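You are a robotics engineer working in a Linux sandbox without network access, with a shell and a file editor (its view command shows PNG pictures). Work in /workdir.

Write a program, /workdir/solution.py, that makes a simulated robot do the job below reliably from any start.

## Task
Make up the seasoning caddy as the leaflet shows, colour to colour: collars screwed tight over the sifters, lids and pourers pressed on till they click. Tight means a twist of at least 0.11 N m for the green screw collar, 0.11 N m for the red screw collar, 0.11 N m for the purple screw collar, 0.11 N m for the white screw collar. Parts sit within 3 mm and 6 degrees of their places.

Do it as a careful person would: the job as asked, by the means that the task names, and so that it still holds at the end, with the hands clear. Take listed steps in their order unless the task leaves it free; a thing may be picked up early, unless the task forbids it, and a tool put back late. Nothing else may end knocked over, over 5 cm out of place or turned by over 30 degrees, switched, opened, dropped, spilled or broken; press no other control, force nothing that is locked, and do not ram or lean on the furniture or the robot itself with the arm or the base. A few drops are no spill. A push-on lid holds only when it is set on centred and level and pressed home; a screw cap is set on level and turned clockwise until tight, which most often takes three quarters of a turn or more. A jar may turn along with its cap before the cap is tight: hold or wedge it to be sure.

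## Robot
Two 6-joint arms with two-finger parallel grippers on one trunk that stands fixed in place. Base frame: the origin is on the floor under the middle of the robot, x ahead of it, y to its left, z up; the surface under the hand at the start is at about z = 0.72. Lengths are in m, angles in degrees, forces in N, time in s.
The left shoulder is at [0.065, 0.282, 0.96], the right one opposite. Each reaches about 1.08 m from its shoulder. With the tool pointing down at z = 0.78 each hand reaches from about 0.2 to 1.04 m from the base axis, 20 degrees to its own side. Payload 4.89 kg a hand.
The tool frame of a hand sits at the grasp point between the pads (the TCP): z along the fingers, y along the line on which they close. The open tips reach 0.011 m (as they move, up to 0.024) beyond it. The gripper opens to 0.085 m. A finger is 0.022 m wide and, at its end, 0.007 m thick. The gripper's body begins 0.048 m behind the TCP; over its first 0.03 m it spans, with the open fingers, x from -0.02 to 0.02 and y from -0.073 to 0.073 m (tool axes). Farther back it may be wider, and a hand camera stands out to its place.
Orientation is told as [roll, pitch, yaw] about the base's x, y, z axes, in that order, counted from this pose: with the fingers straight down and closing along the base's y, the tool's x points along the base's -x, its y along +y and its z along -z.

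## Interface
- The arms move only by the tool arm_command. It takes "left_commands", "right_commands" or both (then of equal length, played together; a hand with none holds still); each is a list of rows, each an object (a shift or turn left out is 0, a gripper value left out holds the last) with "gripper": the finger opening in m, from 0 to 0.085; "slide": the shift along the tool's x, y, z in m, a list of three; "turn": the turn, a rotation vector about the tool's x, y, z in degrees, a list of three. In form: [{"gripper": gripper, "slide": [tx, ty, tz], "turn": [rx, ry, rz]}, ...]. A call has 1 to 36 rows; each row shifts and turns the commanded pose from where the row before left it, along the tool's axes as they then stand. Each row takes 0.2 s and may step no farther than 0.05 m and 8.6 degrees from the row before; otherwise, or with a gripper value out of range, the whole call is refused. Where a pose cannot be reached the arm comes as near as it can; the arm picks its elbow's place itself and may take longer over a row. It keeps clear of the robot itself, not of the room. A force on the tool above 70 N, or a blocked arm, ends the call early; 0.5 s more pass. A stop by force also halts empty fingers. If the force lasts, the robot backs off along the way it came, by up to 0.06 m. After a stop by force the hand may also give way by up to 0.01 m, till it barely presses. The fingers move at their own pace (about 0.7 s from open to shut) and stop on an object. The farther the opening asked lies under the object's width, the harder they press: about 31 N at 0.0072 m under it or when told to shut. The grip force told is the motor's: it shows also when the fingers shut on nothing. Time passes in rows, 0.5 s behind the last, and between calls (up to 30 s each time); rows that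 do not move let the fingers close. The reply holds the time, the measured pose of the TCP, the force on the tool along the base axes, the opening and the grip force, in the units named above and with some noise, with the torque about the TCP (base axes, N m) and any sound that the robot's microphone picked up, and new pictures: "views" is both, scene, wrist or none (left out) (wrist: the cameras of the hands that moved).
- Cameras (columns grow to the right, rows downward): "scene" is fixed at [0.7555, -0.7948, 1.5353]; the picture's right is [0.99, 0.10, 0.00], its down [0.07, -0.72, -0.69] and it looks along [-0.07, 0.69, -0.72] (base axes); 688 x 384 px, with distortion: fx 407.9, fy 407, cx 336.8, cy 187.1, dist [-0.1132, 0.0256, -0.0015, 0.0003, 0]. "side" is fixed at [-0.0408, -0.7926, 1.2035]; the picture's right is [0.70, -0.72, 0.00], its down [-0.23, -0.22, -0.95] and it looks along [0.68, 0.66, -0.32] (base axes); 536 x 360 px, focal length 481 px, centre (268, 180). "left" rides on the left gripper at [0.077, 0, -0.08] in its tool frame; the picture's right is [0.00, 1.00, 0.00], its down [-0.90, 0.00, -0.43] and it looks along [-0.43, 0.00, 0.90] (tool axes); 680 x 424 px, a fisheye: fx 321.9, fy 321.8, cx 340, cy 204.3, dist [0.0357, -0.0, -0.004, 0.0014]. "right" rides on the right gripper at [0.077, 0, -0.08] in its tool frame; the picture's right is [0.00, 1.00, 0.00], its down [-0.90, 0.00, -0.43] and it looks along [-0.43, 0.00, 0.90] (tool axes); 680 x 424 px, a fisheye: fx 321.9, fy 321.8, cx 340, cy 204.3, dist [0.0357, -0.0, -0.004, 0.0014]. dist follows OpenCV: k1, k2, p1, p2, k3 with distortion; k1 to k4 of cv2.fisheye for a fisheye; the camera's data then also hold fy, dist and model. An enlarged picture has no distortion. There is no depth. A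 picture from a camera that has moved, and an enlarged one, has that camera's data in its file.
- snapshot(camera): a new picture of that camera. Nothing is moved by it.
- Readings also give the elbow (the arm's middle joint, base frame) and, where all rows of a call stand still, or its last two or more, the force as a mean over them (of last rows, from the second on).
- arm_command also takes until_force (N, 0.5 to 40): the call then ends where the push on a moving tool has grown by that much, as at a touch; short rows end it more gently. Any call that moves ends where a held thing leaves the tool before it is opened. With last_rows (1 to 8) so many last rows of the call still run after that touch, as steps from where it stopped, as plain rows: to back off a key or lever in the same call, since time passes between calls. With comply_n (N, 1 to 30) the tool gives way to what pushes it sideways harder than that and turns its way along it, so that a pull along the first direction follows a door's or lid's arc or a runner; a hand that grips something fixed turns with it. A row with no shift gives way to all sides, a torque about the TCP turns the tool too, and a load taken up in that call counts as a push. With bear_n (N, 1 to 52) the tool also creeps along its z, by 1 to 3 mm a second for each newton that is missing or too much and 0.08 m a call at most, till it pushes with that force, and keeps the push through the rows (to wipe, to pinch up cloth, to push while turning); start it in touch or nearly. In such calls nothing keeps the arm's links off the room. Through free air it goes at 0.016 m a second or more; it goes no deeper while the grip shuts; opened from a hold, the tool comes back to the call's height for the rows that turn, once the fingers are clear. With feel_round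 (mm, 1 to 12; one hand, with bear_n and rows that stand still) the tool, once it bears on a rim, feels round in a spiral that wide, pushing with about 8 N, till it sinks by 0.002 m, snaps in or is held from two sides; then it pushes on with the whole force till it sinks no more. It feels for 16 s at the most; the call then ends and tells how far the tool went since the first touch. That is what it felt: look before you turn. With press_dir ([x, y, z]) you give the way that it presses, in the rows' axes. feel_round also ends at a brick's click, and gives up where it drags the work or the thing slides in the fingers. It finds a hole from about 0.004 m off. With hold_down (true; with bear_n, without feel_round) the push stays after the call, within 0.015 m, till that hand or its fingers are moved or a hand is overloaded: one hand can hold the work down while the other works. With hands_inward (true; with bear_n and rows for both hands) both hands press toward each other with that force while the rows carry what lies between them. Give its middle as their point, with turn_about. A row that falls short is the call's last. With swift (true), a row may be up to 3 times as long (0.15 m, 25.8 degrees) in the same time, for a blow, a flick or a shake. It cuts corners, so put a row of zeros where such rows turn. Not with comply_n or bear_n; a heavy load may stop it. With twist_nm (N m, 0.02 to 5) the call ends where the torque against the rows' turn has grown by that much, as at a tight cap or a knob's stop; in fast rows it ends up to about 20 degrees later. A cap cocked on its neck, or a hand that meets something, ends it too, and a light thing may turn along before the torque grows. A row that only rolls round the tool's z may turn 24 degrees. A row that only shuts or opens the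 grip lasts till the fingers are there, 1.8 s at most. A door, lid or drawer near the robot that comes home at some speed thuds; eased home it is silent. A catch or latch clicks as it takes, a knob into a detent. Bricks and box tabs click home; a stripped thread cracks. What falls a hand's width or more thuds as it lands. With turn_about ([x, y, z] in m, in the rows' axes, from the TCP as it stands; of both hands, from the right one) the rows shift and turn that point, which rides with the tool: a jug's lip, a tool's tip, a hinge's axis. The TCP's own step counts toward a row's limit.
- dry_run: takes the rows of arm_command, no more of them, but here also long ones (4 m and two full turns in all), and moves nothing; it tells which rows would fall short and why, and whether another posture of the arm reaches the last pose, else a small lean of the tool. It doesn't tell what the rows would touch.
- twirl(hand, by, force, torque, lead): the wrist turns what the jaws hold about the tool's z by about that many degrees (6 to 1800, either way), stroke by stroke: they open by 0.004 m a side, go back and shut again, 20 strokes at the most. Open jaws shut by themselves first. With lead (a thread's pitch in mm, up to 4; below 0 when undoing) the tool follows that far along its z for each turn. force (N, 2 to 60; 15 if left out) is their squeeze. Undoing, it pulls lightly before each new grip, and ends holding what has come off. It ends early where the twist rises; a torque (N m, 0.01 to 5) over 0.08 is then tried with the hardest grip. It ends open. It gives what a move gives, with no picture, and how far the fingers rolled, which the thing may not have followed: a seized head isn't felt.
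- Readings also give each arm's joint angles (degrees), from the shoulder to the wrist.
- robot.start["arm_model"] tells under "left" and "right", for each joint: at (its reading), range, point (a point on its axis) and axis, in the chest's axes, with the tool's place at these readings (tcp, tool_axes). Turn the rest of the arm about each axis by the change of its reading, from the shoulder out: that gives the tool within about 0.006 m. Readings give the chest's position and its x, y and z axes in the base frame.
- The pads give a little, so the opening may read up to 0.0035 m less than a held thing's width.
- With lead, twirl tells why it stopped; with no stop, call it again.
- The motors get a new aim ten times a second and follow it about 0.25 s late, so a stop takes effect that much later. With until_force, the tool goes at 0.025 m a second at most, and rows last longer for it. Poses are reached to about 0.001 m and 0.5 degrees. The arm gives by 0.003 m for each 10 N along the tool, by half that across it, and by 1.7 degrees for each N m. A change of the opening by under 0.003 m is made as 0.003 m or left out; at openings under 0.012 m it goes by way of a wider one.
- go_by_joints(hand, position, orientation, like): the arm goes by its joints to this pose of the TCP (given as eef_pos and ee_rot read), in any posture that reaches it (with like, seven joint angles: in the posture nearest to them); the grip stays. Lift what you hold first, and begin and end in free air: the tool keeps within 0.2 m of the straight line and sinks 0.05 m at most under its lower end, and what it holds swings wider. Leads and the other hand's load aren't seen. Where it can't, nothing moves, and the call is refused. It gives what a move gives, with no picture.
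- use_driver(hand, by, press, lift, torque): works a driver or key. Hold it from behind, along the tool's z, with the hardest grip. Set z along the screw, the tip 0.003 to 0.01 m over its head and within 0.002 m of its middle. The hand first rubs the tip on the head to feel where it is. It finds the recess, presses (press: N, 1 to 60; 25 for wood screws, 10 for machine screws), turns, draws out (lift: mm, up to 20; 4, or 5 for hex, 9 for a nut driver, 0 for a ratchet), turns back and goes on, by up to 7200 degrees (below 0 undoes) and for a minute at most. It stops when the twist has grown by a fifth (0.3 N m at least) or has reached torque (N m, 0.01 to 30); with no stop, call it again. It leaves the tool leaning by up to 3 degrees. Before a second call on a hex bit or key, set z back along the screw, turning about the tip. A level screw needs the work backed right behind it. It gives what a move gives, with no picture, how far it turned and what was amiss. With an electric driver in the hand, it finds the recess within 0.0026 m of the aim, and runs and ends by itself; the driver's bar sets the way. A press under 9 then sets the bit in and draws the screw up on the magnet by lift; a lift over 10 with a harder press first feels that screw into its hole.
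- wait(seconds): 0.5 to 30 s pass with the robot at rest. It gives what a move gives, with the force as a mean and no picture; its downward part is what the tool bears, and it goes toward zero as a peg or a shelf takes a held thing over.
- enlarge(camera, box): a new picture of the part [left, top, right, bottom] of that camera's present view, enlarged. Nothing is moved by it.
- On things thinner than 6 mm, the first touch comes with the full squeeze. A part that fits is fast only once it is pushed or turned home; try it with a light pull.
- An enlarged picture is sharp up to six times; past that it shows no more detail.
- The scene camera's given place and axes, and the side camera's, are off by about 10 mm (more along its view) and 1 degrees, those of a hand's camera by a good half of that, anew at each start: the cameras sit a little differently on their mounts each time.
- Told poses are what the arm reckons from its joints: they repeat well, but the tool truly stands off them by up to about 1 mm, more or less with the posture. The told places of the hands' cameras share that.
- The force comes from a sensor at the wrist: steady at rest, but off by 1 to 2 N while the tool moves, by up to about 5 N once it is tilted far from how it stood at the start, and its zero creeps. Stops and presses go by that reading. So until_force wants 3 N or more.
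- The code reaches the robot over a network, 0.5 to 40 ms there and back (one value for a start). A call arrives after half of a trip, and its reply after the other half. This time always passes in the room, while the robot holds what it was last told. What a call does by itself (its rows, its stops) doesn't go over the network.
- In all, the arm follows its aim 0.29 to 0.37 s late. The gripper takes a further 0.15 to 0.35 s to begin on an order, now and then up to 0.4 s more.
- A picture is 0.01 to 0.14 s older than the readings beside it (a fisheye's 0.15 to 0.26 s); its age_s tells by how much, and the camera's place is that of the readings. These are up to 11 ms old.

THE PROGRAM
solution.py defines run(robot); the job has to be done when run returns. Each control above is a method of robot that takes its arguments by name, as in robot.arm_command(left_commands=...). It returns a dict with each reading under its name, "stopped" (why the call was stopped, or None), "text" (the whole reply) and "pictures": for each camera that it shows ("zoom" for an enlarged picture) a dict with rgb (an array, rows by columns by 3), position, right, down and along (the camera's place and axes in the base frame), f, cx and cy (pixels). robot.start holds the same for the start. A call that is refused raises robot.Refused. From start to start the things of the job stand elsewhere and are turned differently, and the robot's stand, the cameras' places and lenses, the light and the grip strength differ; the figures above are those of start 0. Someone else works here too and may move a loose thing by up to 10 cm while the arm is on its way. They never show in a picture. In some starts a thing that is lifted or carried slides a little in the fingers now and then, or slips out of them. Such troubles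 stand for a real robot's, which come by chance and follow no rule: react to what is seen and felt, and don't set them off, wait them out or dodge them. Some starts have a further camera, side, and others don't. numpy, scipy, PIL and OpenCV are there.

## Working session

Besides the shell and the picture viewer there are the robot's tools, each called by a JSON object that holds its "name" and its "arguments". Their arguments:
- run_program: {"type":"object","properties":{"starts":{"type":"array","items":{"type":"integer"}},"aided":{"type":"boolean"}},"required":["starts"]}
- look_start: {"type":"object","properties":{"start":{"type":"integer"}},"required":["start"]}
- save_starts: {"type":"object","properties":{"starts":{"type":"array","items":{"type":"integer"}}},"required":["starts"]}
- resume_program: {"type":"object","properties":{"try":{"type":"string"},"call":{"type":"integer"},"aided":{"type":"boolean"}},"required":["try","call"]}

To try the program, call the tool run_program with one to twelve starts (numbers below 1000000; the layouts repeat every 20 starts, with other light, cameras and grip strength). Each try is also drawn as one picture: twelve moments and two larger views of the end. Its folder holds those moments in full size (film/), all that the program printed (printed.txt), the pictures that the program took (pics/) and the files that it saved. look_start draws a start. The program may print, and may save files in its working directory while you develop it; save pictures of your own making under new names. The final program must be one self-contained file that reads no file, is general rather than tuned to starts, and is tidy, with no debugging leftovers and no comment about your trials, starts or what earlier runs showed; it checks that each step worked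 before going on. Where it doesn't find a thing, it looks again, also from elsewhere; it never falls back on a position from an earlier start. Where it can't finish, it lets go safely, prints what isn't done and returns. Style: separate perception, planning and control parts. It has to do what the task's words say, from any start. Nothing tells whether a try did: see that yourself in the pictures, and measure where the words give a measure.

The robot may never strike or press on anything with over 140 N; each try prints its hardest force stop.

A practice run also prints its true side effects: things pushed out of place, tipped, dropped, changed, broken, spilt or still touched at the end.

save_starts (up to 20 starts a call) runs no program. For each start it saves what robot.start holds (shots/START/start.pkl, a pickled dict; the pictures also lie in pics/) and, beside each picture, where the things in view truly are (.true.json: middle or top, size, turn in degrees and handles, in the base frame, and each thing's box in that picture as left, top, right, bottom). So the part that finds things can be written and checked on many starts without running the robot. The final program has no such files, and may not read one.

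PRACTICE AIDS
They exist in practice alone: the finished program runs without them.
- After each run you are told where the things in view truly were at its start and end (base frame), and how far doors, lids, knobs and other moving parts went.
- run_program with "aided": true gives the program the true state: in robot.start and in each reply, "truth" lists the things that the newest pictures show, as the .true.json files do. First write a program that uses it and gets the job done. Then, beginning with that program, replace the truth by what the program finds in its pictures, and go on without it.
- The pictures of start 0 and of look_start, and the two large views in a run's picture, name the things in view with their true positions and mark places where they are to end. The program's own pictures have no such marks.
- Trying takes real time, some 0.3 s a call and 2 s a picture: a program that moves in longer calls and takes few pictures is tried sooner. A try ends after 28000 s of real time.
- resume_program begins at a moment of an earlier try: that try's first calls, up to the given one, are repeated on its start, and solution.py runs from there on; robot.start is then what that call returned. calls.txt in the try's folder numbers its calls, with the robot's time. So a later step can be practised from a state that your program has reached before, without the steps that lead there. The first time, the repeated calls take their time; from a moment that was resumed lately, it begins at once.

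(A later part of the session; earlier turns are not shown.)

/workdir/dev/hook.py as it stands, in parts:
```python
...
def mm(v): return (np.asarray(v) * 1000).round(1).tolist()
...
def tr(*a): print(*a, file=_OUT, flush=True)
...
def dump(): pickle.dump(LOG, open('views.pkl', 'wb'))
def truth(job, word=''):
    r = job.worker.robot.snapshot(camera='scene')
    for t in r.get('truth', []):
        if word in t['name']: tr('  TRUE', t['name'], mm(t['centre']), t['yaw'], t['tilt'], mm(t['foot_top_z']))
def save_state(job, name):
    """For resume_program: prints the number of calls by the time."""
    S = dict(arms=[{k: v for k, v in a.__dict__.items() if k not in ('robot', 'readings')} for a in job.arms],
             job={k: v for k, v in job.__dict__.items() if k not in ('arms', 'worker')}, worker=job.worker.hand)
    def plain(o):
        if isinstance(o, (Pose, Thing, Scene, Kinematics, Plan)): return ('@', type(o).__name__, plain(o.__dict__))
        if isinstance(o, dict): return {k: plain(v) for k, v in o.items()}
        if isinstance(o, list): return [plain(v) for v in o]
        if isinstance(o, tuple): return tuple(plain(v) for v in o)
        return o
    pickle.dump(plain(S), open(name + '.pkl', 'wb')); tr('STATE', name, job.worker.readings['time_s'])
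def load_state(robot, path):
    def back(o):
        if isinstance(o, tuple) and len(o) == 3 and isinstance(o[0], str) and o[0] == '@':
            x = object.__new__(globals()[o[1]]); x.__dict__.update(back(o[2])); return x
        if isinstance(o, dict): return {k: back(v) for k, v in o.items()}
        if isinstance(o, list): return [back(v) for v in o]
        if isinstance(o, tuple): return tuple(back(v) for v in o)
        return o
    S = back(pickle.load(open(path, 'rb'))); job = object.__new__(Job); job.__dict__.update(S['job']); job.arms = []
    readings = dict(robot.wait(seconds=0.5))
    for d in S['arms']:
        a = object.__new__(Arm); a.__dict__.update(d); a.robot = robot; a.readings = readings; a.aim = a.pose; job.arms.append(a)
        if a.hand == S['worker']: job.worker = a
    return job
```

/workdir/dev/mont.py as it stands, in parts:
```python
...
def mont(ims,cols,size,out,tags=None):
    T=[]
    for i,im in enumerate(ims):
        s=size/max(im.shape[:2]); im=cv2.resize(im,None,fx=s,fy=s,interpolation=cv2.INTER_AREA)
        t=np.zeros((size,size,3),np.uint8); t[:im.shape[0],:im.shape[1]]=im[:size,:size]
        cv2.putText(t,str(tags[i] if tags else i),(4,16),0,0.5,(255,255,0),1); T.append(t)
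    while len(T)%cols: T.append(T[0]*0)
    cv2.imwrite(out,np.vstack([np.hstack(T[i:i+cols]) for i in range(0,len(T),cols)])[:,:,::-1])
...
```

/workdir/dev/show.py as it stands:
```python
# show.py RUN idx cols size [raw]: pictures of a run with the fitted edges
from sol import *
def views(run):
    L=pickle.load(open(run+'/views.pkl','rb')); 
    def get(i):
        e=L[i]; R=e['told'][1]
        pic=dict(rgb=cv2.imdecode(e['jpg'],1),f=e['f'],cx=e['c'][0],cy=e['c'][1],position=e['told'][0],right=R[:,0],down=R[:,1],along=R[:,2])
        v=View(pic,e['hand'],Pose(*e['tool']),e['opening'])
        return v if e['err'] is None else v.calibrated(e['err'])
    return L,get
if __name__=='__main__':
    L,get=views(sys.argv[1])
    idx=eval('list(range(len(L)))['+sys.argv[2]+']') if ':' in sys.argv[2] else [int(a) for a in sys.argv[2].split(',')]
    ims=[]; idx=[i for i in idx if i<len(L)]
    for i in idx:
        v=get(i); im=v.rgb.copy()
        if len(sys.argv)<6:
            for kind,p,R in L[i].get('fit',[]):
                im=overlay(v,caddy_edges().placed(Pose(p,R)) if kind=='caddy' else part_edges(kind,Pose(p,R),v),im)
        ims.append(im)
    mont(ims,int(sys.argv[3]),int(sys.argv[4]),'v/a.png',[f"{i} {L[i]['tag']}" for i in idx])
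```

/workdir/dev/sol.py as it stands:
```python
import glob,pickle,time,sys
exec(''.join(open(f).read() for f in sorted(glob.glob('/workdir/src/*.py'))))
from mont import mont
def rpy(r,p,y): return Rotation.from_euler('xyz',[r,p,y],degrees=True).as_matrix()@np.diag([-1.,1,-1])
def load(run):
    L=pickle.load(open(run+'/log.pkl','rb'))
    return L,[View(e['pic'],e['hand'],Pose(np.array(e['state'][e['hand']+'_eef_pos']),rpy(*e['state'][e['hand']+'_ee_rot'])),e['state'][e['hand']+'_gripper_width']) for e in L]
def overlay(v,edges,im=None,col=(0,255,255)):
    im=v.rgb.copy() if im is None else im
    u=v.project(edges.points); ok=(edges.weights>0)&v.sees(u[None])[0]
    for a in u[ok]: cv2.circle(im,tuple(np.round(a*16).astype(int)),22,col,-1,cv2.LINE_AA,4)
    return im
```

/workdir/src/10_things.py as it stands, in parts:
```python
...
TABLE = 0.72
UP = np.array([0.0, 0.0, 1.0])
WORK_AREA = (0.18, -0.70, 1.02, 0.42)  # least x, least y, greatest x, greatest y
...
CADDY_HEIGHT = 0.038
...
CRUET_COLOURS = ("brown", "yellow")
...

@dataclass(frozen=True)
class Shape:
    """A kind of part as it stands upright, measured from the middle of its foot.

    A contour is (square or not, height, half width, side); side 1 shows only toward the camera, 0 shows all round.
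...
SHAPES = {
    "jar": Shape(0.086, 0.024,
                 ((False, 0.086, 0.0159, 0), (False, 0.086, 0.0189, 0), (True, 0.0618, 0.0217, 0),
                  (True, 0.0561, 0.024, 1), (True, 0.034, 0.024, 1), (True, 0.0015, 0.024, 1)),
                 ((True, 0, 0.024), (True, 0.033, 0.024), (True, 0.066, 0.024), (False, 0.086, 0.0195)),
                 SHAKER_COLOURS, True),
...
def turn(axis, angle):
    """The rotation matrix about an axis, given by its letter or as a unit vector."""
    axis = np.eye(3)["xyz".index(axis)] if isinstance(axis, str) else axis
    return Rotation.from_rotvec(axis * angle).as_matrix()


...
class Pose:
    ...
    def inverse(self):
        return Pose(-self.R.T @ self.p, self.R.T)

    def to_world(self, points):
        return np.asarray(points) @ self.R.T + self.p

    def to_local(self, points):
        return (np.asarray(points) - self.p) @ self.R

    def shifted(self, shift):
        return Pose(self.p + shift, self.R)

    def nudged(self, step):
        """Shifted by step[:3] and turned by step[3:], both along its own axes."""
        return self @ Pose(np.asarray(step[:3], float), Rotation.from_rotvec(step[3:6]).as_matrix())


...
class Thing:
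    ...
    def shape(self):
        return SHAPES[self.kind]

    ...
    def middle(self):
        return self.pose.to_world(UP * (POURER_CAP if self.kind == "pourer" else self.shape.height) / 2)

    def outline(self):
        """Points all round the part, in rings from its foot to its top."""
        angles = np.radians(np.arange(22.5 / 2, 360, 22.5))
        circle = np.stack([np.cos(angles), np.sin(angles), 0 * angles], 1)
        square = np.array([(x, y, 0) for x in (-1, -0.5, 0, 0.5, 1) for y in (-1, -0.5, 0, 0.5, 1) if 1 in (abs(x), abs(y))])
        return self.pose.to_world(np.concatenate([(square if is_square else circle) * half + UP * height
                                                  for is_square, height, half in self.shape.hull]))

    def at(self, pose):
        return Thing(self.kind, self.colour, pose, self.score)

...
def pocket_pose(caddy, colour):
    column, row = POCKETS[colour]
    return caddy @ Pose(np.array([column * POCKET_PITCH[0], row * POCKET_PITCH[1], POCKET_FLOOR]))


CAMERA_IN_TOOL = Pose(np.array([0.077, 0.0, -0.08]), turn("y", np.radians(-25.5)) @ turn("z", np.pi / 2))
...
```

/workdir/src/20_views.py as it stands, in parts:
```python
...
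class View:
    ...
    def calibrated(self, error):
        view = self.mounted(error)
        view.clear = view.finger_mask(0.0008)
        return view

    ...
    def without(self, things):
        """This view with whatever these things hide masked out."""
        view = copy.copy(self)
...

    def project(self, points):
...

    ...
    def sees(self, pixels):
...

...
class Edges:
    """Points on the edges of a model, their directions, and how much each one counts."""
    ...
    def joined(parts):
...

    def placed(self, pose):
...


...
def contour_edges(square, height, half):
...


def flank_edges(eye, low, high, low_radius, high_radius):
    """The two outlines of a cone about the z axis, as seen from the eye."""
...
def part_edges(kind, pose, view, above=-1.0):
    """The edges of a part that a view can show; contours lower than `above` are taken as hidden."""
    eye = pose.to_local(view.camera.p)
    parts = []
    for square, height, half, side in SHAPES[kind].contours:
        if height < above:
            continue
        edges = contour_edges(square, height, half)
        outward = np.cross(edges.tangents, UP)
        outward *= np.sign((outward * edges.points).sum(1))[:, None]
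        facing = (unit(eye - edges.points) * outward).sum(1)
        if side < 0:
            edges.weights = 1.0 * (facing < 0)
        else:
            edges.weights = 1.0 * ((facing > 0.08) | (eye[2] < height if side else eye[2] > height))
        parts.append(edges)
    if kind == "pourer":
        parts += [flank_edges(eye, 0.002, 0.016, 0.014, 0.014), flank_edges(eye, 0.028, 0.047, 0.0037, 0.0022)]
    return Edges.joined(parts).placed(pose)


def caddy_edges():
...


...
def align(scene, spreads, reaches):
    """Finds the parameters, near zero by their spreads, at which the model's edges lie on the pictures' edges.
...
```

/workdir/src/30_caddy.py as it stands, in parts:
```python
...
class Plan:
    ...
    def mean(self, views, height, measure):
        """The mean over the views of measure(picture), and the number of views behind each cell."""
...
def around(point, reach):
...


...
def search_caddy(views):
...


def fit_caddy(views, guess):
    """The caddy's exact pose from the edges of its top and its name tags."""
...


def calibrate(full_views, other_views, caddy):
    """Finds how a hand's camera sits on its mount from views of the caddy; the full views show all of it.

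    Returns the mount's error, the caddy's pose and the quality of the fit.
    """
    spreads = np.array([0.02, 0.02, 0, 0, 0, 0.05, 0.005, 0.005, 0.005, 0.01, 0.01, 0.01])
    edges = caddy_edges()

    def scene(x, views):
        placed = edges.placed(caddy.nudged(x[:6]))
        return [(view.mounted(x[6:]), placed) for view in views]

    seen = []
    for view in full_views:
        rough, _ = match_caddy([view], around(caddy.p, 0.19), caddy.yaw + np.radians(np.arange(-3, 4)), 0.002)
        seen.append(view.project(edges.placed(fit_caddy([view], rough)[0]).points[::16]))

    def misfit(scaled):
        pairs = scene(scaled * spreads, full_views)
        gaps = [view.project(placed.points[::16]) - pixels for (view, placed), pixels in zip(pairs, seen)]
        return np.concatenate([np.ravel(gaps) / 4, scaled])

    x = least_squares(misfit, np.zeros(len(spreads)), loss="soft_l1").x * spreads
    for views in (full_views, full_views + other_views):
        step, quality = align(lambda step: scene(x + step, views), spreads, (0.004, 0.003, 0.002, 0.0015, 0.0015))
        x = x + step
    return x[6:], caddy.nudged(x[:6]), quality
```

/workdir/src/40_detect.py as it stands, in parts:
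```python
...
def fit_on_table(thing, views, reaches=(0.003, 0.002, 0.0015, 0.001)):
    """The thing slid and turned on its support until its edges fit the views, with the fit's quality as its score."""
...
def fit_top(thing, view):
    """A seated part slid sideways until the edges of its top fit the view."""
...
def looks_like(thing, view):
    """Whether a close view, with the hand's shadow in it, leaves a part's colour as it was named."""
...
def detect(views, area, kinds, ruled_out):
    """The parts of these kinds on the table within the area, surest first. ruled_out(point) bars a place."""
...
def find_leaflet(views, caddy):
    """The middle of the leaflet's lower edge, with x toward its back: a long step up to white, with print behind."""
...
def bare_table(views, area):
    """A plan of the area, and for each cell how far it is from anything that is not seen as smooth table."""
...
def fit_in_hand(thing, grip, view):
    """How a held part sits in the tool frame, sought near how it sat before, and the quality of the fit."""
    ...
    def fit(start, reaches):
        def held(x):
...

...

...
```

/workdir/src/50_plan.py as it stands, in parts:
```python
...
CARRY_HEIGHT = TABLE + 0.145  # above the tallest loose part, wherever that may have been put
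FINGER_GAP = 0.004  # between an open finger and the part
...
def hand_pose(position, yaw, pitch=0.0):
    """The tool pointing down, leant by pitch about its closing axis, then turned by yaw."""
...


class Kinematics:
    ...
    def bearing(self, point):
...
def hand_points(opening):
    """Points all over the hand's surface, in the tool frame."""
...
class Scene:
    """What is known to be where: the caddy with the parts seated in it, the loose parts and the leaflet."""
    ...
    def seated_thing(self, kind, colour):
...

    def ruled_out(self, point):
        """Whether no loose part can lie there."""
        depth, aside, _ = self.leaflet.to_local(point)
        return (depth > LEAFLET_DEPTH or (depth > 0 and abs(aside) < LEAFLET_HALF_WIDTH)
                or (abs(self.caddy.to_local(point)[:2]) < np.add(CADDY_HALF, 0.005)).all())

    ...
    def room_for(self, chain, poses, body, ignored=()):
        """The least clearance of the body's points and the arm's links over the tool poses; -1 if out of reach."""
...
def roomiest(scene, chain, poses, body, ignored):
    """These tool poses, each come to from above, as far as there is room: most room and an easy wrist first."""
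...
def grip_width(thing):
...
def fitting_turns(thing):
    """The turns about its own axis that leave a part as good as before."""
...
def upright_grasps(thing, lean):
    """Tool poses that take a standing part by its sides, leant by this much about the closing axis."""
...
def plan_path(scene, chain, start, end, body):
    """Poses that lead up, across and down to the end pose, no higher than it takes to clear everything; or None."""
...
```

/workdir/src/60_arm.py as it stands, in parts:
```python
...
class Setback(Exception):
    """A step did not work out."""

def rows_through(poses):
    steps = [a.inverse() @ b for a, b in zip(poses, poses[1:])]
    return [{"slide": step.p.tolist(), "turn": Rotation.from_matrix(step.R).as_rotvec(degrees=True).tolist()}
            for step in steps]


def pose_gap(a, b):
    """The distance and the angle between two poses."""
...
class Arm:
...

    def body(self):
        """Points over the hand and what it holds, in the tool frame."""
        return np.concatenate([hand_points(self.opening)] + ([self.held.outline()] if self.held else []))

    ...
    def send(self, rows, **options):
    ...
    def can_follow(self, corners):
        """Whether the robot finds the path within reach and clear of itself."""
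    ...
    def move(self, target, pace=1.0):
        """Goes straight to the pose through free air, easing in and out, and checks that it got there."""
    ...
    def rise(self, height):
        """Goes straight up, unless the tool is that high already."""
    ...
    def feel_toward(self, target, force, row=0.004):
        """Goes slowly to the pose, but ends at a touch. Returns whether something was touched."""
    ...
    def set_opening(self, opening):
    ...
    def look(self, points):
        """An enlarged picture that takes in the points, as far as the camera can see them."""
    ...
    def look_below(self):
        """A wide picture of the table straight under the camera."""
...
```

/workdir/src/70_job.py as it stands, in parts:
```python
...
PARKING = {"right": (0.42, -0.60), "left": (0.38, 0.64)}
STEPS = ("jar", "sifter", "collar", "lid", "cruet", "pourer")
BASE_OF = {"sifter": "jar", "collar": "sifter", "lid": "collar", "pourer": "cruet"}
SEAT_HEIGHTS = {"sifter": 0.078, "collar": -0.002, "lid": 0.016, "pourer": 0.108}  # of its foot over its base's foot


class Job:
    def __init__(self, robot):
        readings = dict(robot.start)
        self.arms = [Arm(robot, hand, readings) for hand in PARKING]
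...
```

View /workdir/runs/017_start0/film.png

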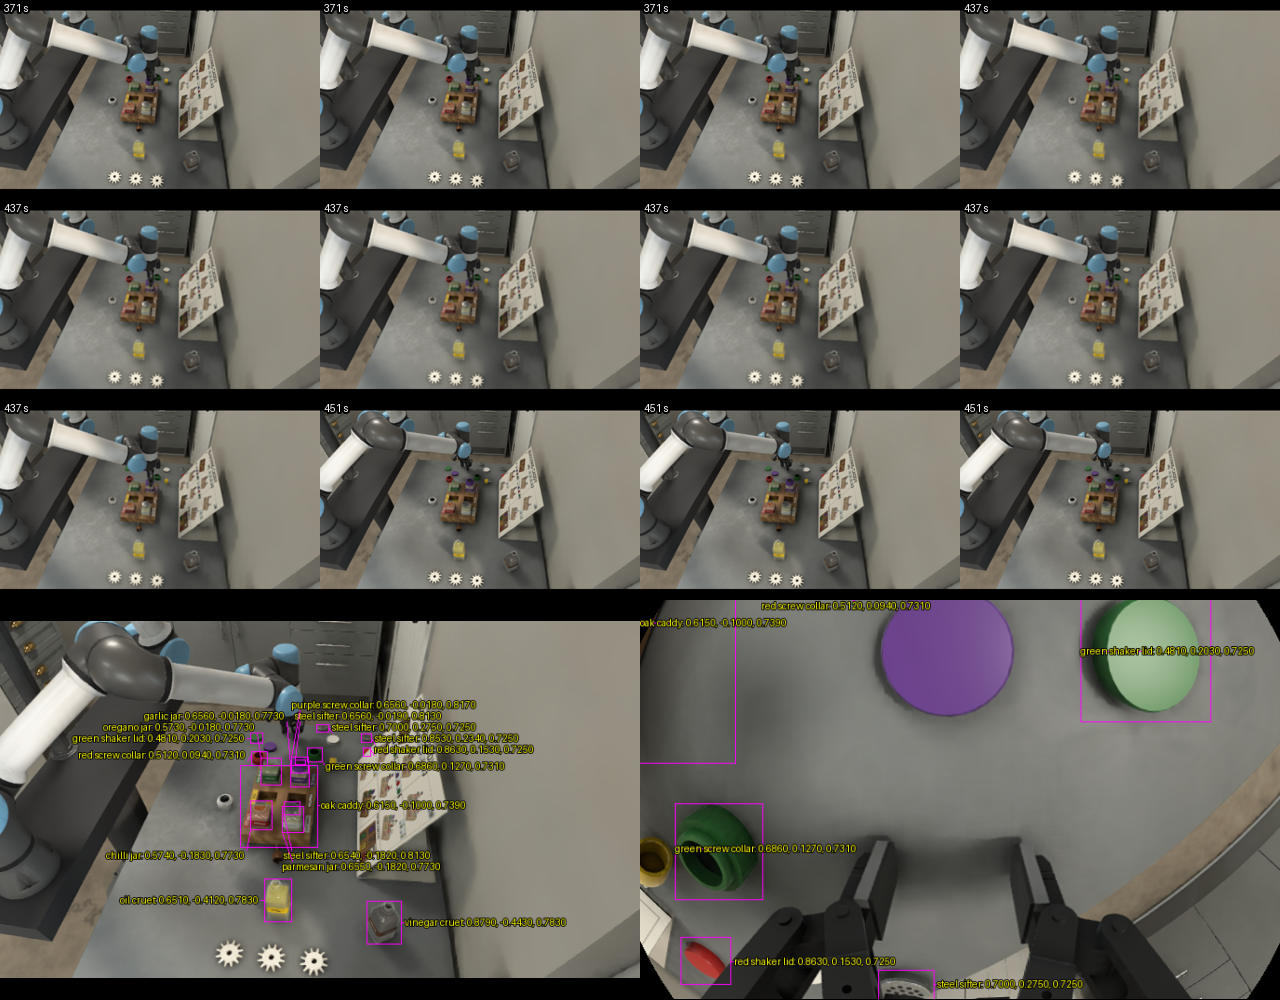

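```bash
cd /workdir; mkdir -p old; cp -r src old/src_a; rm src/70_job.py
cat > src/65_cell.py <<'E'
# ======================================================================================================================
# Control: both arms in the scene
# ======================================================================================================================

SURVEY_HEIGHT = TABLE + 0.36
PARKING = {"right": (0.42, -0.60), "left": (0.38, 0.64)}


class Cell:
    """The two arms and the scene that they share. One arm works at a time while the other waits at its side."""

    def __init__(self, robot):
        readings = dict(robot.start)
        self.arms = [Arm(robot, hand, readings) for hand in PARKING]
        self.scene = None

    @property
    def worker(self):
        """The arm that assembles; the other one only brings parts within its reach."""
        return self.arms[0]

    def park(self, arm):
        spot = hand_pose((*PARKING[arm.hand], SURVEY_HEIGHT), 0)
        if pose_gap(arm.pose, spot)[0] > 0.01:
            self.follow(arm, spot)

    def make_way_for(self, arm):
        for other in self.arms:
            if other is not arm:
                self.park(other)

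    def follow(self, arm, target):
        if self.scene is None:
            arm.rise(target.p[2])
            arm.move(target)
            return
        path = plan_path(self.scene, arm.chain, arm.pose, target, arm.body())
        if path is None:
            raise Setback(f"no clear way for the {arm.hand} arm")
        for pose in path:
            arm.move(pose, pace=0.7 if arm.held else 1.0)

    def travel(self, arm, target):
        self.make_way_for(arm)
        self.follow(arm, target)

    def can_reach(self, arm, stops):
        """Whether the arm can go to these stops in turn; each is a tool pose and the body's points on the way to it."""
        self.make_way_for(arm)
        start = arm.pose
        corners = []
        for pose, body in stops:
            path = plan_path(self.scene, arm.chain, start, pose, body)
            if path is None:
                return False
            corners, start = corners + path, pose
        return arm.can_follow(corners)

    def choose(self, arm, poses, body, ignored):
        """The best of the tool poses that the arm has room and reach for, or None."""
        ranked = roomiest(self.scene, arm.chain, poses, body, ignored)
        return next((pose for pose in ranked[:8] if self.can_reach(arm, [(pose, body)])), None)


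E
cat > src/70_look.py <<'E'
# ======================================================================================================================
# The job: looking
# ======================================================================================================================

SURVEY_ROWS = (0.42, 0.59, 0.76)
SURVEY_COLUMNS = {"right": (-0.5, -0.3, -0.1), "left": (0.28, 0.09)}


def tour(cell, arm, shift):
    """Pictures of this arm's side of the table from high up."""
    views = []
    for index, y in enumerate(SURVEY_COLUMNS[arm.hand]):
        for x in SURVEY_ROWS[::(-1) ** index]:
            cell.travel(arm, hand_pose((x + shift[0], y + shift[1], SURVEY_HEIGHT), 0))
            views.append(arm.look_below())
    return views


def caddy_views(cell, arm, caddy, swing):
    """Pictures of the whole caddy from three sides."""
    cell.make_way_for(arm)
    views = []
    for yaw in arm.chain.bearing(caddy.p) + np.array([-swing, 0, swing]):
        outward = caddy.p - 0.04 * turn("z", yaw)[:, 0] - arm.chain.base
        outward *= min(1.0, 0.78 / np.hypot(*outward[:2]))
        arm.move(hand_pose((*(arm.chain.base + outward)[:2], TABLE + 0.30), yaw))
        views.append(arm.look(caddy_edges().placed(caddy).points))
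    return views


def calibrate_camera(cell, arm, caddy, survey_views):
    """Learns how the arm's camera sits on its mount, and returns the caddy's pose as that shows it."""
    for swing in np.radians((85, 70, 100)):
        views = caddy_views(cell, arm, caddy, swing)
        error, fitted, quality = calibrate(views, survey_views, caddy, arm is not cell.worker)
        if quality > 0.75:
            arm.mount_error = error
            return fitted
        caddy = search_caddy(views)[0] if arm is cell.worker else caddy
    raise Setback(f"the {arm.hand} camera does not show the caddy clearly")


def first_survey(cell):
    views = [view for arm in cell.arms[::-1] for view in tour(cell, arm, (0, 0))]
    caddy, _ = search_caddy(views)
    cell.arms.sort(key=lambda arm: np.linalg.norm(arm.chain.base - caddy.p))
    for arm in cell.arms:
        caddy = calibrate_camera(cell, arm, caddy, [view for view in views if view.hand == arm.hand])
    errors = {arm.hand: arm.mount_error for arm in cell.arms}
    views = [view.calibrated(errors[view.hand]) for view in views]
    cell.scene = Scene(caddy, find_leaflet(views, caddy))
    cell.scene.take_in(detect(views, WORK_AREA, STEPS, cell.scene.ruled_out), WORK_AREA)
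    cell.scene.bare = bare_table(views, WORK_AREA)


def survey_again(cell, shift):
    views = [view for arm in cell.arms[::-1] for view in tour(cell, arm, shift)]
    cell.scene.take_in(detect(views, WORK_AREA, STEPS, cell.scene.ruled_out), WORK_AREA)


def views_round(cell, point):
    """Pictures of the table round a point from a few places above it."""
    arm = min(cell.arms, key=lambda arm: max(np.hypot(*(point - arm.chain.base)[:2]), 0.75))
    body = arm.body()
    views = []
    for angle in np.radians((0, 120, 240)):
        eye = point[:2] + 0.07 * turn("z", angle)[:2, 0]
        yaw = arm.chain.bearing(eye)
        outward = turn("z", yaw)[:2, 0]
        wanted = np.hypot(*(eye - arm.chain.base[:2])) + CAMERA_IN_TOOL.p[0]
        for reach in np.clip(wanted, 0.42, 0.82) - np.arange(0, 0.25, 0.04):
            spot = hand_pose((*(arm.chain.base[:2] + reach * outward), TABLE + 0.27), yaw)
            if cell.scene.room_for(arm.chain, [spot], body) > 0.02:
                cell.travel(arm, spot)
                views.append(arm.look_below())
                break
    return views


def look_round(cell, point):
    """Takes anew what lies near a point."""
    area = around(point, 0.15)
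    cell.scene.take_in(detect(views_round(cell, point), area, STEPS, cell.scene.ruled_out), area)


def track_caddy(scene, arm):
    """Takes the caddy's pose anew from where the hand is."""
    view = arm.look(caddy_edges().placed(scene.caddy).points)
    hiding = [scene.seated_thing(*key) for key in scene.seated] + scene.loose + arm.load()
    caddy, quality = fit_caddy([view.without(hiding)], scene.caddy)
    if quality < 0.6:
        raise Setback("the caddy is not where it was")
    scene.caddy = caddy


def confirm(arm, thing):
    """Takes a loose part's pose anew from where the hand is."""
    view = arm.look(thing.outline())
    fitted = fit_on_table(thing, [view], (0.005, 0.003, 0.002, 0.001, 0.0007, 0.0005))
    if fitted.score < 0.5 or not looks_like(fitted, view):
        raise Missing(thing)
    thing.pose = fitted.pose


def check_hold(arm):
    """Takes anew how the held part sits in the fingers."""
    part = arm.held
    if not arm.gripping():
        raise Setback(f"the {part} is not in the fingers")
    view = arm.look(arm.pose.to_world(part.outline()))
    pose, quality = fit_in_hand(part, part.pose, view)
    if quality < 0.4:
        raise Setback(f"the {part} is not seen in the fingers")
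    part.pose = pose


def measure_seated(scene, arm, kind, colour):
    """Takes anew where in the caddy a seated part stands."""
    thing = scene.seated_thing(kind, colour)
    top = thing.pose.to_world(contour_edges(False, thing.shape.height, thing.shape.radius).points)
    fitted = fit_top(thing, arm.look(top).without(arm.load()))
    if fitted.score < 0.5:
        raise Setback(f"the {thing} is not seen in its place")
    scene.seated[kind, colour] = scene.caddy.inverse() @ fitted.pose


E
cat > src/75_handle.py <<'E'
# ======================================================================================================================
# The job: picking up and putting down
# ======================================================================================================================

def take(cell, arm, thing, grasp):
    """Looks at the part from close by, lowers the open fingers round it, grips it and lifts it a little."""
    grip = grasp.inverse() @ thing.pose
    width = grip_width(thing)
    above = UP * (thing.outline()[:, 2].max() + 0.055 - grasp.p[2])
    arm.set_opening(width + 2 * FINGER_GAP)
    cell.travel(arm, grasp.shifted(above))
    confirm(arm, thing)
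    grasp = thing.pose @ grip.inverse()
    arm.move(grasp.shifted(above - UP * 0.02))
    if arm.feel_toward(grasp, 5):
        raise Missing(thing)
    confirm(arm, thing)
    arm.move(thing.pose @ grip.inverse())
    arm.set_opening(width - 0.009)
    if not width - 0.0055 < arm.opening < width + 0.002:
        arm.set_opening(width + 2 * FINGER_GAP)
        raise Missing(thing)
    grip = arm.pose.inverse() @ thing.pose
    arm.held = thing.at(grip.shifted((0, -grip.p[1], 0)))
    cell.scene.loose.remove(thing)
    arm.rise(arm.pose.p[2] + 0.015)
    check_hold(arm)


def let_go(arm):
    """Opens the fingers just clear of the part and draws them up over it."""
    part, = arm.load()
    arm.set_opening(grip_width(part) + 2 * FINGER_GAP)
    arm.held = None
    arm.rise(part.outline()[:, 2].max() + 0.055)
    return part


E
cat > src/80_seat.py <<'E'
# ======================================================================================================================
# The job: putting the parts in their places
# ======================================================================================================================

def line_up(cell, colour):
    """Brings the held part level and exactly over its place, just short of touching. Returns the pose to end in."""
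    arm, scene = cell.worker, cell.scene
    part = arm.held
    goal = scene.place_of(part.kind, colour)
    options = [goal.nudged((0, 0, 0, 0, 0, angle)) @ part.pose.inverse() for angle in fitting_turns(part)]
    tool = cell.choose(arm, options, hand_points(grip_width(part) + 2 * FINGER_GAP), [colour])
    if tool is None:
        raise Setback(f"no room to set the {part} in its place")
    turned = goal.inverse() @ tool @ part.pose
    rim = TABLE + CADDY_HEIGHT
    if part.kind in BASE_OF:
        rim = scene.seated_thing(BASE_OF[part.kind], colour).outline()[:, 2].max()

    def tool_at(foot):
        end = scene.place_of(part.kind, colour) @ turned
        return end.shifted(UP * (foot - end.p[2])) @ part.pose.inverse()

    cell.travel(arm, tool_at(max(rim + 0.09, CARRY_HEIGHT + 0.01)))
    track_caddy(scene, arm)
    arm.move(tool_at(rim + 0.055))
    check_hold(arm)
    if part.kind in BASE_OF:
        measure_seated(scene, arm, BASE_OF[part.kind], colour)
    arm.move(tool_at(rim + 0.004))
    return tool_at(scene.place_of(part.kind, colour).p[2])


E
python3 - <<'E'
def sub(p,a,b,n=1):
    s=open(p).read(); assert s.count(a)>=1,(p,a); open(p,'w').write(s.replace(a,b))
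sub('src/10_things.py','''

@dataclass(frozen=True)
class Shape:''','''
STEPS = ("jar", "sifter", "collar", "lid", "cruet", "pourer")
BASE_OF = {"sifter": "jar", "collar": "sifter", "lid": "collar", "pourer": "cruet"}
SEAT_HEIGHTS = {"sifter": 0.078, "collar": -0.002, "lid": 0.016, "pourer": 0.108}  # of its foot over its base's foot


@dataclass(frozen=True)
class Shape:''')
sub('src/20_views.py','''        if side < 0:
            edges.weights = 1.0 * (facing < 0)
        else:
            edges.weights = 1.0 * ((facing > 0.08) | (eye[2] < height if side else eye[2] > height))
''','''        edges.weights = 1.0 * ((facing > 0.08) | (eye[2] < height if side else eye[2] > height))
''')
sub('src/50_plan.py','''    def ruled_out(self, point):''','''    def place_of(self, kind, colour):
        """Where a part is to end."""
        if kind not in BASE_OF:
            return pocket_pose(self.caddy, colour)
        return self.seated_thing(BASE_OF[kind], colour).pose.shifted(UP * SEAT_HEIGHTS[kind])

    def take_in(self, found, area):
        """Replaces what was known of the loose parts in an area by what has been found there."""
        def stale(thing):
            inside = (thing.middle[:2] > np.add(area[:2], 0.03)).all() and (thing.middle[:2] < np.add(area[2:], -0.03)).all()
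            return inside or any(np.hypot(*(thing.middle - other.middle)[:2]) < 0.03 for other in found)

        self.loose = [thing for thing in self.loose if not stale(thing)] + found

    def ruled_out(self, point):''')
sub('src/60_arm.py','''def rows_through(poses):''','''class Missing(Setback):
    """A loose part is not where it was seen."""

    def __init__(self, thing):
        super().__init__(f"the {thing} is not where it was")
        self.thing = thing


def rows_through(poses):''')
sub('src/60_arm.py','''    def body(self):''','''    def load(self):
        """A list with the held part at its place in the world, or an empty one."""
        return [self.held.at(self.pose @ self.held.pose)] if self.held else []

    def gripping(self):
        """Whether the fingers still have the held part between them."""
        return self.opening > grip_width(self.held) - 0.0055

    def body(self):''')
sub('src/30_caddy.py','''def calibrate(full_views, other_views, caddy):
    """Finds how a hand's camera sits on its mount from views of the caddy; the full views show all of it.

    Returns the mount's error, the caddy's pose and the quality of the fit.
    """
    spreads = np.array([0.02, 0.02, 0, 0, 0, 0.05, 0.005, 0.005, 0.005, 0.01, 0.01, 0.01])
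    edges = caddy_edges()
''','''def calibrate(full_views, other_views, caddy, caddy_is_exact):
    """Finds how a hand's camera sits on its mount from views of the caddy; the full views show all of it.

    Returns the mount's error, the caddy's pose and the quality of the fit.
    """
    caddy_spreads = np.array([0.02, 0.02, 0, 0, 0, 0.05]) * (0 if caddy_is_exact else 1)
    spreads = np.concatenate([caddy_spreads, [0.007] * 3, [0.012] * 3])
    edges = caddy_edges()
    other_views = [view for view in other_views if view.sees(view.project(edges.placed(caddy).points)[None]).mean() > 0.9]
''')
sub('dev/hook.py','''    S = dict(arms=[{k: v for k, v in a.__dict__.items() if k not in ('robot', 'readings')} for a in job.arms],
             job={k: v for k, v in job.__dict__.items() if k not in ('arms', 'worker')}, worker=job.worker.hand)''','''    S = dict(arms=[{k: v for k, v in a.__dict__.items() if k not in ('robot', 'readings')} for a in job.arms],
             job={k: v for k, v in job.__dict__.items() if k not in ('arms', 'worker')}, worker=job.worker.hand)''')
sub('dev/hook.py','object.__new__(Job)','object.__new__(Cell)')
sub('dev/hook.py',"""        if a.hand == S['worker']: job.worker = a
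""","""    job.arms.sort(key=lambda a: a.hand != S['worker'])
""")
E
cat > dev/e6.py <<'E'
def get(job,kind,colour):
    arm=job.worker
    for i in range(3):
        thing=[t for t in job.scene.loose if t.kind==kind and t.colour==colour][0]
        try: return take(job,arm,thing,job.choose(arm,upright_grasps(thing,0),hand_points(grip_width(thing)+0.008),[thing]))
        except Missing as m:
            tr(m); job.scene.loose.remove(thing); look_round(job,thing.middle); tr([(str(t),mm(t.middle)[:2],round(t.score,2)) for t in job.scene.loose])
def run(robot):
    job=load_state(robot,'/workdir/runs/012_start0/s4.pkl'); arm=job.worker; sc=job.scene
    try:
        part=let_go(arm); sc.caddy=sc.caddy.shifted((-0.0015,0,0))
        sc.seated['collar','purple']=sc.seated['jar','purple'].shifted(UP*0.076)
        measure_seated(sc,arm,'collar','purple')
        get(job,'lid','purple')
        end=line_up(job,'purple'); tr('aim',mm(end.p),'at',mm(arm.pose.p))
        arm.feel_toward(end.shifted(-UP*0.002),4,0.001); tr('foot',mm((arm.pose@arm.held.pose).p))
        for i in range(7):
            r=arm.send([{'slide':[0,0,0.0005]}]*4+[{}]*2); tr(mm((arm.pose@arm.held.pose).p),r['right_force'])
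            if r['right_force'][2]>35: break
        arm.aim=arm.pose
        let_go(arm); sc.seated['lid','purple']=sc.seated['collar','purple'].shifted(UP*0.016)
        arm.look(sc.seated_thing('lid','purple').outline())
        for colour in CRUET_COLOURS:
            get(job,'cruet',colour)
            end=line_up(job,colour)
            arm.feel_toward(end.shifted(-UP*0.004),6); tr('foot',mm((arm.pose@arm.held.pose).p))
            part=let_go(arm); sc.seated['cruet',colour]=sc.caddy.inverse()@part.pose
            measure_seated(sc,arm,'cruet',colour)
        truth(job,'cruet'); save_state(job,'s5'); tr([(str(t),mm(t.middle),t.lying) for t in sc.loose if t.kind=='pourer'])
    except Exception: traceback.print_exc()
    dump()
E
./build.sh dev/hook.py dev/e6.py
```

```text
(no output)
```

{"name": "resume_program", "arguments": {"try": "012_start0", "call": 285, "aided": true}}

```text
start 0: the program ran to its end; ended at 531 s after 62 calls; force stops 0; side effects: none; picture: runs/018_start0/film.png
truly, at the start (base frame, m): oak caddy middle [0.615, -0.1, 0.739], turned -90.0 degrees; oregano jar middle [0.474, -0.22, 0.763], turned 74.0 degrees; steel sifter middle [0.673, 0.199, 0.725], turned -31.0 degrees; chilli jar middle [0.753, -0.336, 0.763], turned -19.0 degrees; steel sifter middle [0.442, -0.01, 0.725], turned -55.0 degrees; garlic jar middle [0.773, -0.208, 0.763], turned -98.0 degrees; steel sifter middle [0.853, 0.234, 0.725], turned 13.0 degrees; parmesan jar middle [0.769, -0.082, 0.763], turned -13.0 degrees; steel sifter middle [0.7, 0.275, 0.725], turned -127.0 degrees; oil cruet middle [0.651, -0.412, 0.783], turned 179.0 degrees; vinegar cruet middle [0.879, -0.443, 0.783], turned -153.0 degrees; green screw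 collar middle [0.686, 0.127, 0.731], turned 156.0 degrees; green shaker lid middle [0.481, 0.203, 0.725], turned -156.0 degrees; red screw collar middle [0.512, 0.094, 0.731], turned 78.0 degrees; red shaker lid middle [0.863, 0.153, 0.725], turned 10.0 degrees; purple screw collar middle [0.597, 0.083, 0.731], turned 55.0 degrees
truly, at the end (base frame, m): oak caddy middle [0.615, -0.1, 0.739], turned -90.0 degrees; oregano jar middle [0.573, -0.018, 0.773], turned 90.0 degrees; steel sifter middle [0.654, -0.182, 0.813], turned -62.0 degrees; chilli jar middle [0.574, -0.183, 0.773], turned 0.0 degrees; steel sifter middle [0.656, -0.018, 0.813], turned -71.0 degrees; garlic jar middle [0.657, -0.018, 0.773], turned -92.0 degrees; steel sifter middle [0.853, 0.234, 0.725], turned 13.0 degrees; parmesan jar middle [0.655, -0.182, 0.773], turned 0.0 degrees; steel sifter middle [0.7, 0.275, 0.725], turned -127.0 degrees; oil cruet middle [0.651, -0.412, 0.783], turned 179.0 degrees; vinegar cruet middle [0.879, -0.443, 0.783], turned -153.0 degrees; green screw collar middle [0.686, 0.127, 0.731], turned 156.0 degrees; green shaker lid middle [0.481, 0.203, 0.725], turned -156.0 degrees; red screw collar middle [0.512, 0.094, 0.731], turned 78.0 degrees; red shaker lid middle [0.863, 0.153, 0.725], turned 10.0 degrees; purple screw collar middle [0.657, -0.018, 0.817], turned 85.0 degrees
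Traceback (most recent call last):
  File "solution.py", line 1507, in run
    let_go(arm); sc.seated['lid','purple']=sc.seated['collar','purple'].shifted(UP*0.016)
    ~~~~~~^^^^^
  File "solution.py", line 1380, in let_go
    arm.rise(part.outline()[:, 2].max() + 0.055)
    ~~~~~~~~^^^^^^^^^^^^^^^^^^^^^^^^^^^^^^^^^^^^
  File "solution.py", line 1122, in rise
    self.move(self.aim.shifted(UP * (height - self.aim.p[2])), pace=0.6)
    ~~~~~~~~~^^^^^^^^^^^^^^^^^^^^^^^^^^^^^^^^^^^^^^^^^^^^^^^^^^^^^^^^^^^
  File "solution.py", line 1117, in move
    raise Setback(f"the {self.hand} arm fell short by {distance * 1000:.0f} mm")
<run_path>.Setback: the right arm fell short by 10 mm
```

```bash
cd /workdir; cut -c1-330 runs/018_start0/trace.txt
```

```text
 pic 0 top purple collar [656.2, -17.9, 806.0] d [-1.0, 1.0, 0.0] q 0.8
 pic 1 table purple lid [594.9, 216.2, 720.0] d [0.1, 1.5] 0.0 q 0.91
 pic 2 table purple lid [595.4, 216.9, 720.0] d [0.5, 0.6] 0.0 q 0.08
the purple lid is not where it was
[('red lid', [862.8, 152.2], np.float64(1.16)), ('sifter', [852.2, 233.2], np.float64(1.15)), ('yellow cruet', [653.4, -413.0], np.float64(1.15)), ('white collar', [452.2, -100.6], np.float64(1.06)), ('brown cruet', [881.5, -443.4], np.float64(0.96)), ('brown pourer', [630.8, -275.9], np.float64(0.86)), ('sifter', [699.2, 274.4]
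 pic 6 table purple lid [537.3, 155.7, 720.0] d [1.0, 1.0] 0.0 q 0.92
 pic 7 table purple lid [536.8, 155.8, 720.0] d [-0.5, 0.1] 0.0 q 0.95
 pic 8 hand purple lid [-0.2, 0.5, 25.8] d [0.1, 0.5, 0.3] [-0.0, 0.4, 0.0] q 0.84 w 0.0424
 pic 9 caddy [615.2, -100.1] d [-0.1, 0.4] -0.0 q 0.94
 pic 10 hand purple lid [-0.2, 0.5, 25.8] d [-0.0, 0.0, 0.0] [-0.0, -0.1, -0.0] q 0.9 w 0.0424
 pic 11 top purple collar [656.2, -17.9, 806.0] d [0.2, -0.4, 0.0] q 0.72
aim [656.0, -18.3, 847.8] at [655.9, -18.1, 858.2]
    514.0 arm_command {'until_force': 4} [655.8, -18.2, 848.6] F [0.1, 0.0, 0.2] T [-0.01, 0.05, 0.02] w 0.0424 ['stopped in row 14 (right hand): UF']
foot [655.9, -17.8, 822.8]
[656.1, -17.7, 822.6] [0.2, -0.3, 3.6]
[656.8, -17.5, 822.5] [-1.0, -0.7, 7.9]
    519.6 arm_command {} [656.4, -17.9, 847.5] F [-1.7, -1.7, 9.6] T [0.0, 0.13, 0.03] w 0.0424 ['heard: snap']
[656.6, -17.5, 821.7] [-1.7, -1.7, 9.6]
[656.7, -17.3, 821.7] [-0.6, -1.6, 13.1]
[656.8, -17.4, 821.4] [-1.4, -0.3, 17.0]
[657.1, -17.1, 820.0] [0.3, -1.7, 17.2]
[657.4, -17.1, 818.3] [0.2, 0.5, 18.2]
```

```bash
cd /workdir
cat > dev/m12.py <<'E'
from show import *
L,get=views('runs/015_start2')
idx=[i for i,e in enumerate(L) if 'thing' in e]; print(idx)
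ims=[]
for i in idx:
    _,k,c,p,R=L[i]['thing']; v=get(i); t=fit_on_table(Thing(k,c,Pose(p,R)),[v],(0.005,0.003,0.002,0.001,0.0007))
    print(i,c,(t.pose.p*1000).round(1),round(t.score,2)); ims.append(overlay(v,part_edges(k,t.pose,v)))
mont([ims[j] for j in (0,1,3,5,8,9,11,13)],4,450,'v/a.png')
E
PYTHONPATH=$PYTHONPATH:dev python3 dev/m12.py
```

```text
[0, 1, 2, 3, 4, 5, 6, 7, 8, 9, 10, 11, 12, 13, 14, 15]
0 yellow [ 783.1 -266.4  734. ] 0.77
1 yellow [ 783.1 -266.5  734. ] 0.8
2 yellow [ 783.  -266.5  734. ] 0.79
3 yellow [ 782.7 -266.3  734. ] 0.83
4 yellow [ 782.8 -266.7  734. ] 0.68
5 yellow [ 782.7 -266.6  734. ] 0.69
6 yellow [ 783.3 -266.6  734. ] 0.73
7 yellow [ 783.1 -266.6  734. ] 0.81
8 brown [ 761.7 -152.8  720. ] 0.67
9 brown [ 761.5 -152.6  720. ] 0.74
10 brown [ 761.1 -152.9  720. ] 0.67
11 brown [ 760.5 -152.9  720. ] 0.77
12 brown [ 760.7 -153.8  720. ] 0.57
13 brown [ 760.9 -153.6  720. ] 0.73
14 brown [ 761.5 -153.2  720. ] 0.68
15 brown [ 761.8 -153.1  720. ] 0.76
```

View /workdir/v/a.png

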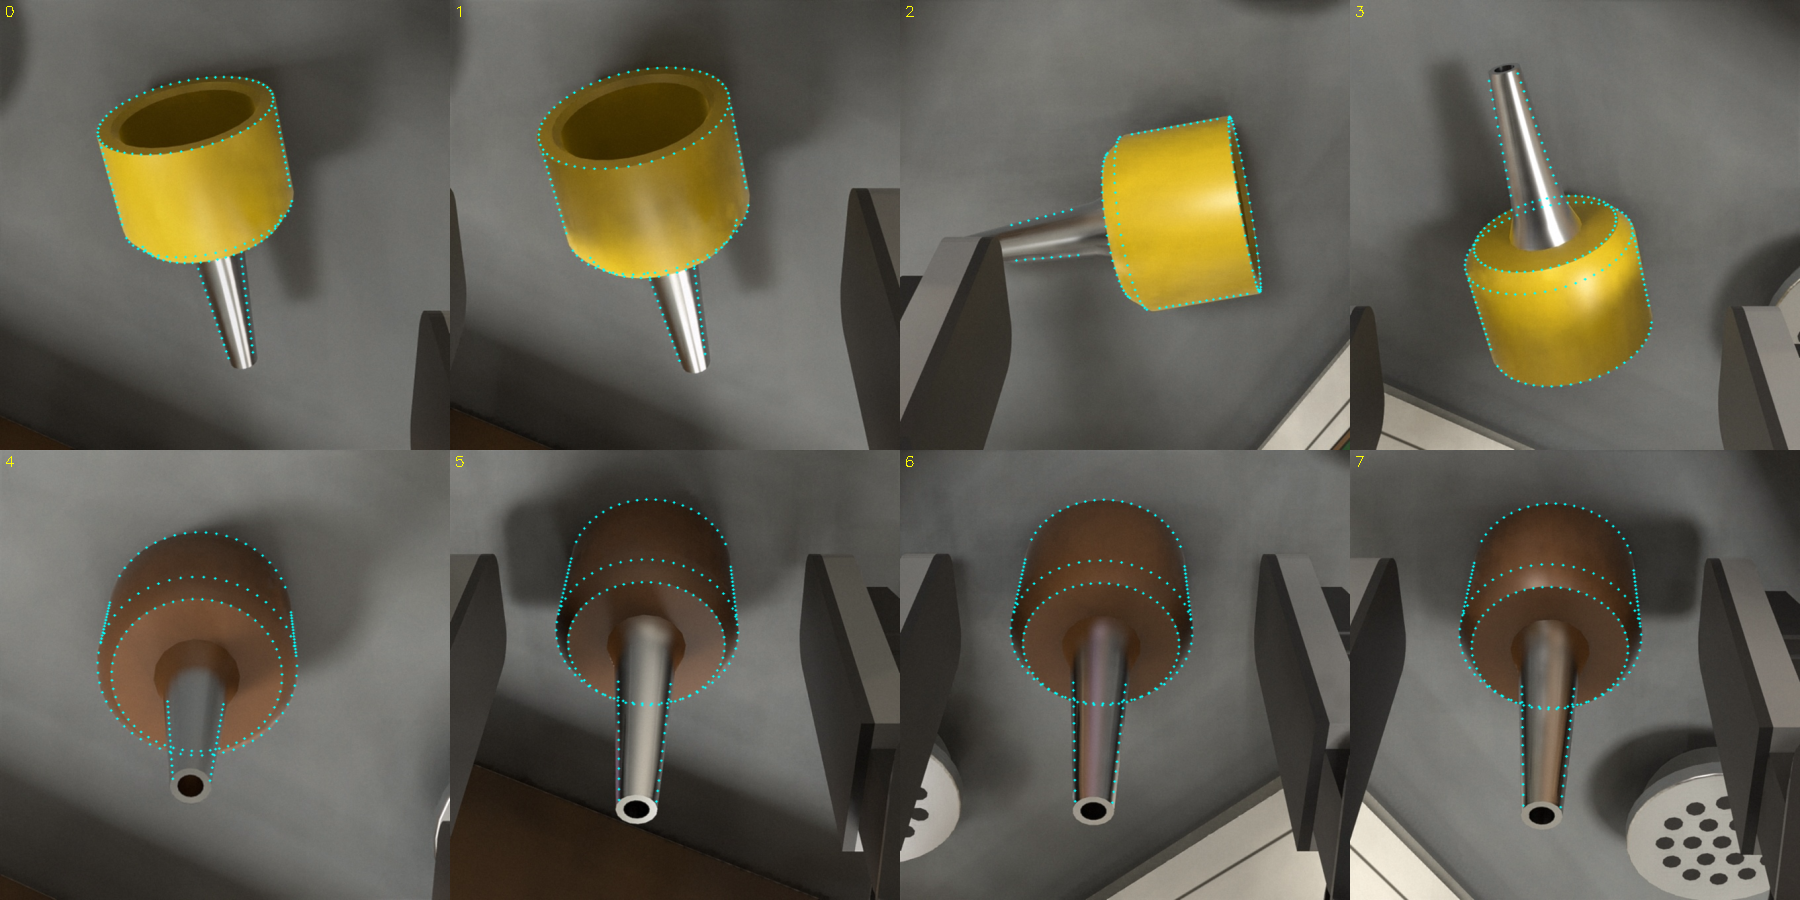

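```bash
cd /workdir; cat > dev/m12.py <<'E'
from show import *
import dataclasses, sol
np.set_printoptions(suppress=True,linewidth=220)
L,get=views('runs/015_start2')
inst=[]
for idx in (range(8),range(8,16)):
    _,k,c,p,R=L[idx[0]]['thing']; V=[get(i) for i in idx]; inst.append((fit_on_table(Thing(k,c,Pose(p,R)),V,(0.005,0.003,0.002,0.001,0.0007)).pose,V))
C=np.array([(48.5,1.3,0),(20.2,11.8,0),(17.7,14,0),(0,14,1)]); n=len(C)
def pe(pose,v,con,f):
    SHAPES['pourer']=dataclasses.replace(SHAPES['pourer'],contours=con)
    e=part_edges('lidx',pose,v) if 0 else part_edges('pourer',pose,v); m=56*len(con)
    eye=pose.to_local(v.camera.p)
    return Edges.joined([Edges(e.points[:m],e.tangents[:m],e.weights[:m]),flank_edges(eye,.002,.016,.014+f[0],.014+f[0]).placed(pose),flank_edges(eye,.028,.047,.0037+f[1],.0022+f[2]).placed(pose)])
def scene(x):
    con=tuple((False,c[0]/1000+x[2*j],c[1]/1000+x[2*j+1],int(c[2])) for j,c in enumerate(C)); f=x[2*n:2*n+3]
    out=[]
    for m,(P,V) in enumerate(inst):
        y=x[2*n+3+3*m:]; Q=Pose(P.p+(y[0],y[1],0),turn('z',y[2])@P.R); out+=[(v,pe(Q,v,con,f)) for v in V]
    return out
x,q=align(scene,[.002,.0003,.002,.001,.002,.001,0,.001]+[.001]*3+[.002,.002,.02,.002,.002,0],(0.001,0.001,0.0007,0.0007,0.0005,0.0005))
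S=scene(x); print(round(q,2),[(round(float(c[1]*1000),2),round(float(c[2]*1000),2)) for c in SHAPES['pourer'].contours],x[2*n:2*n+3]*1000)
mont([overlay(*S[j]) for j in (1,5,9,13)],4,450,'v/a.png')
E
PYTHONPATH=$PYTHONPATH:dev python3 dev/m12.py
```

```text
0.58 [(48.34, 1.66), (19.95, 12.03), (17.49, 13.96), (0.0, 14.25)] [0.21475995 0.42291235 0.19444031]
```

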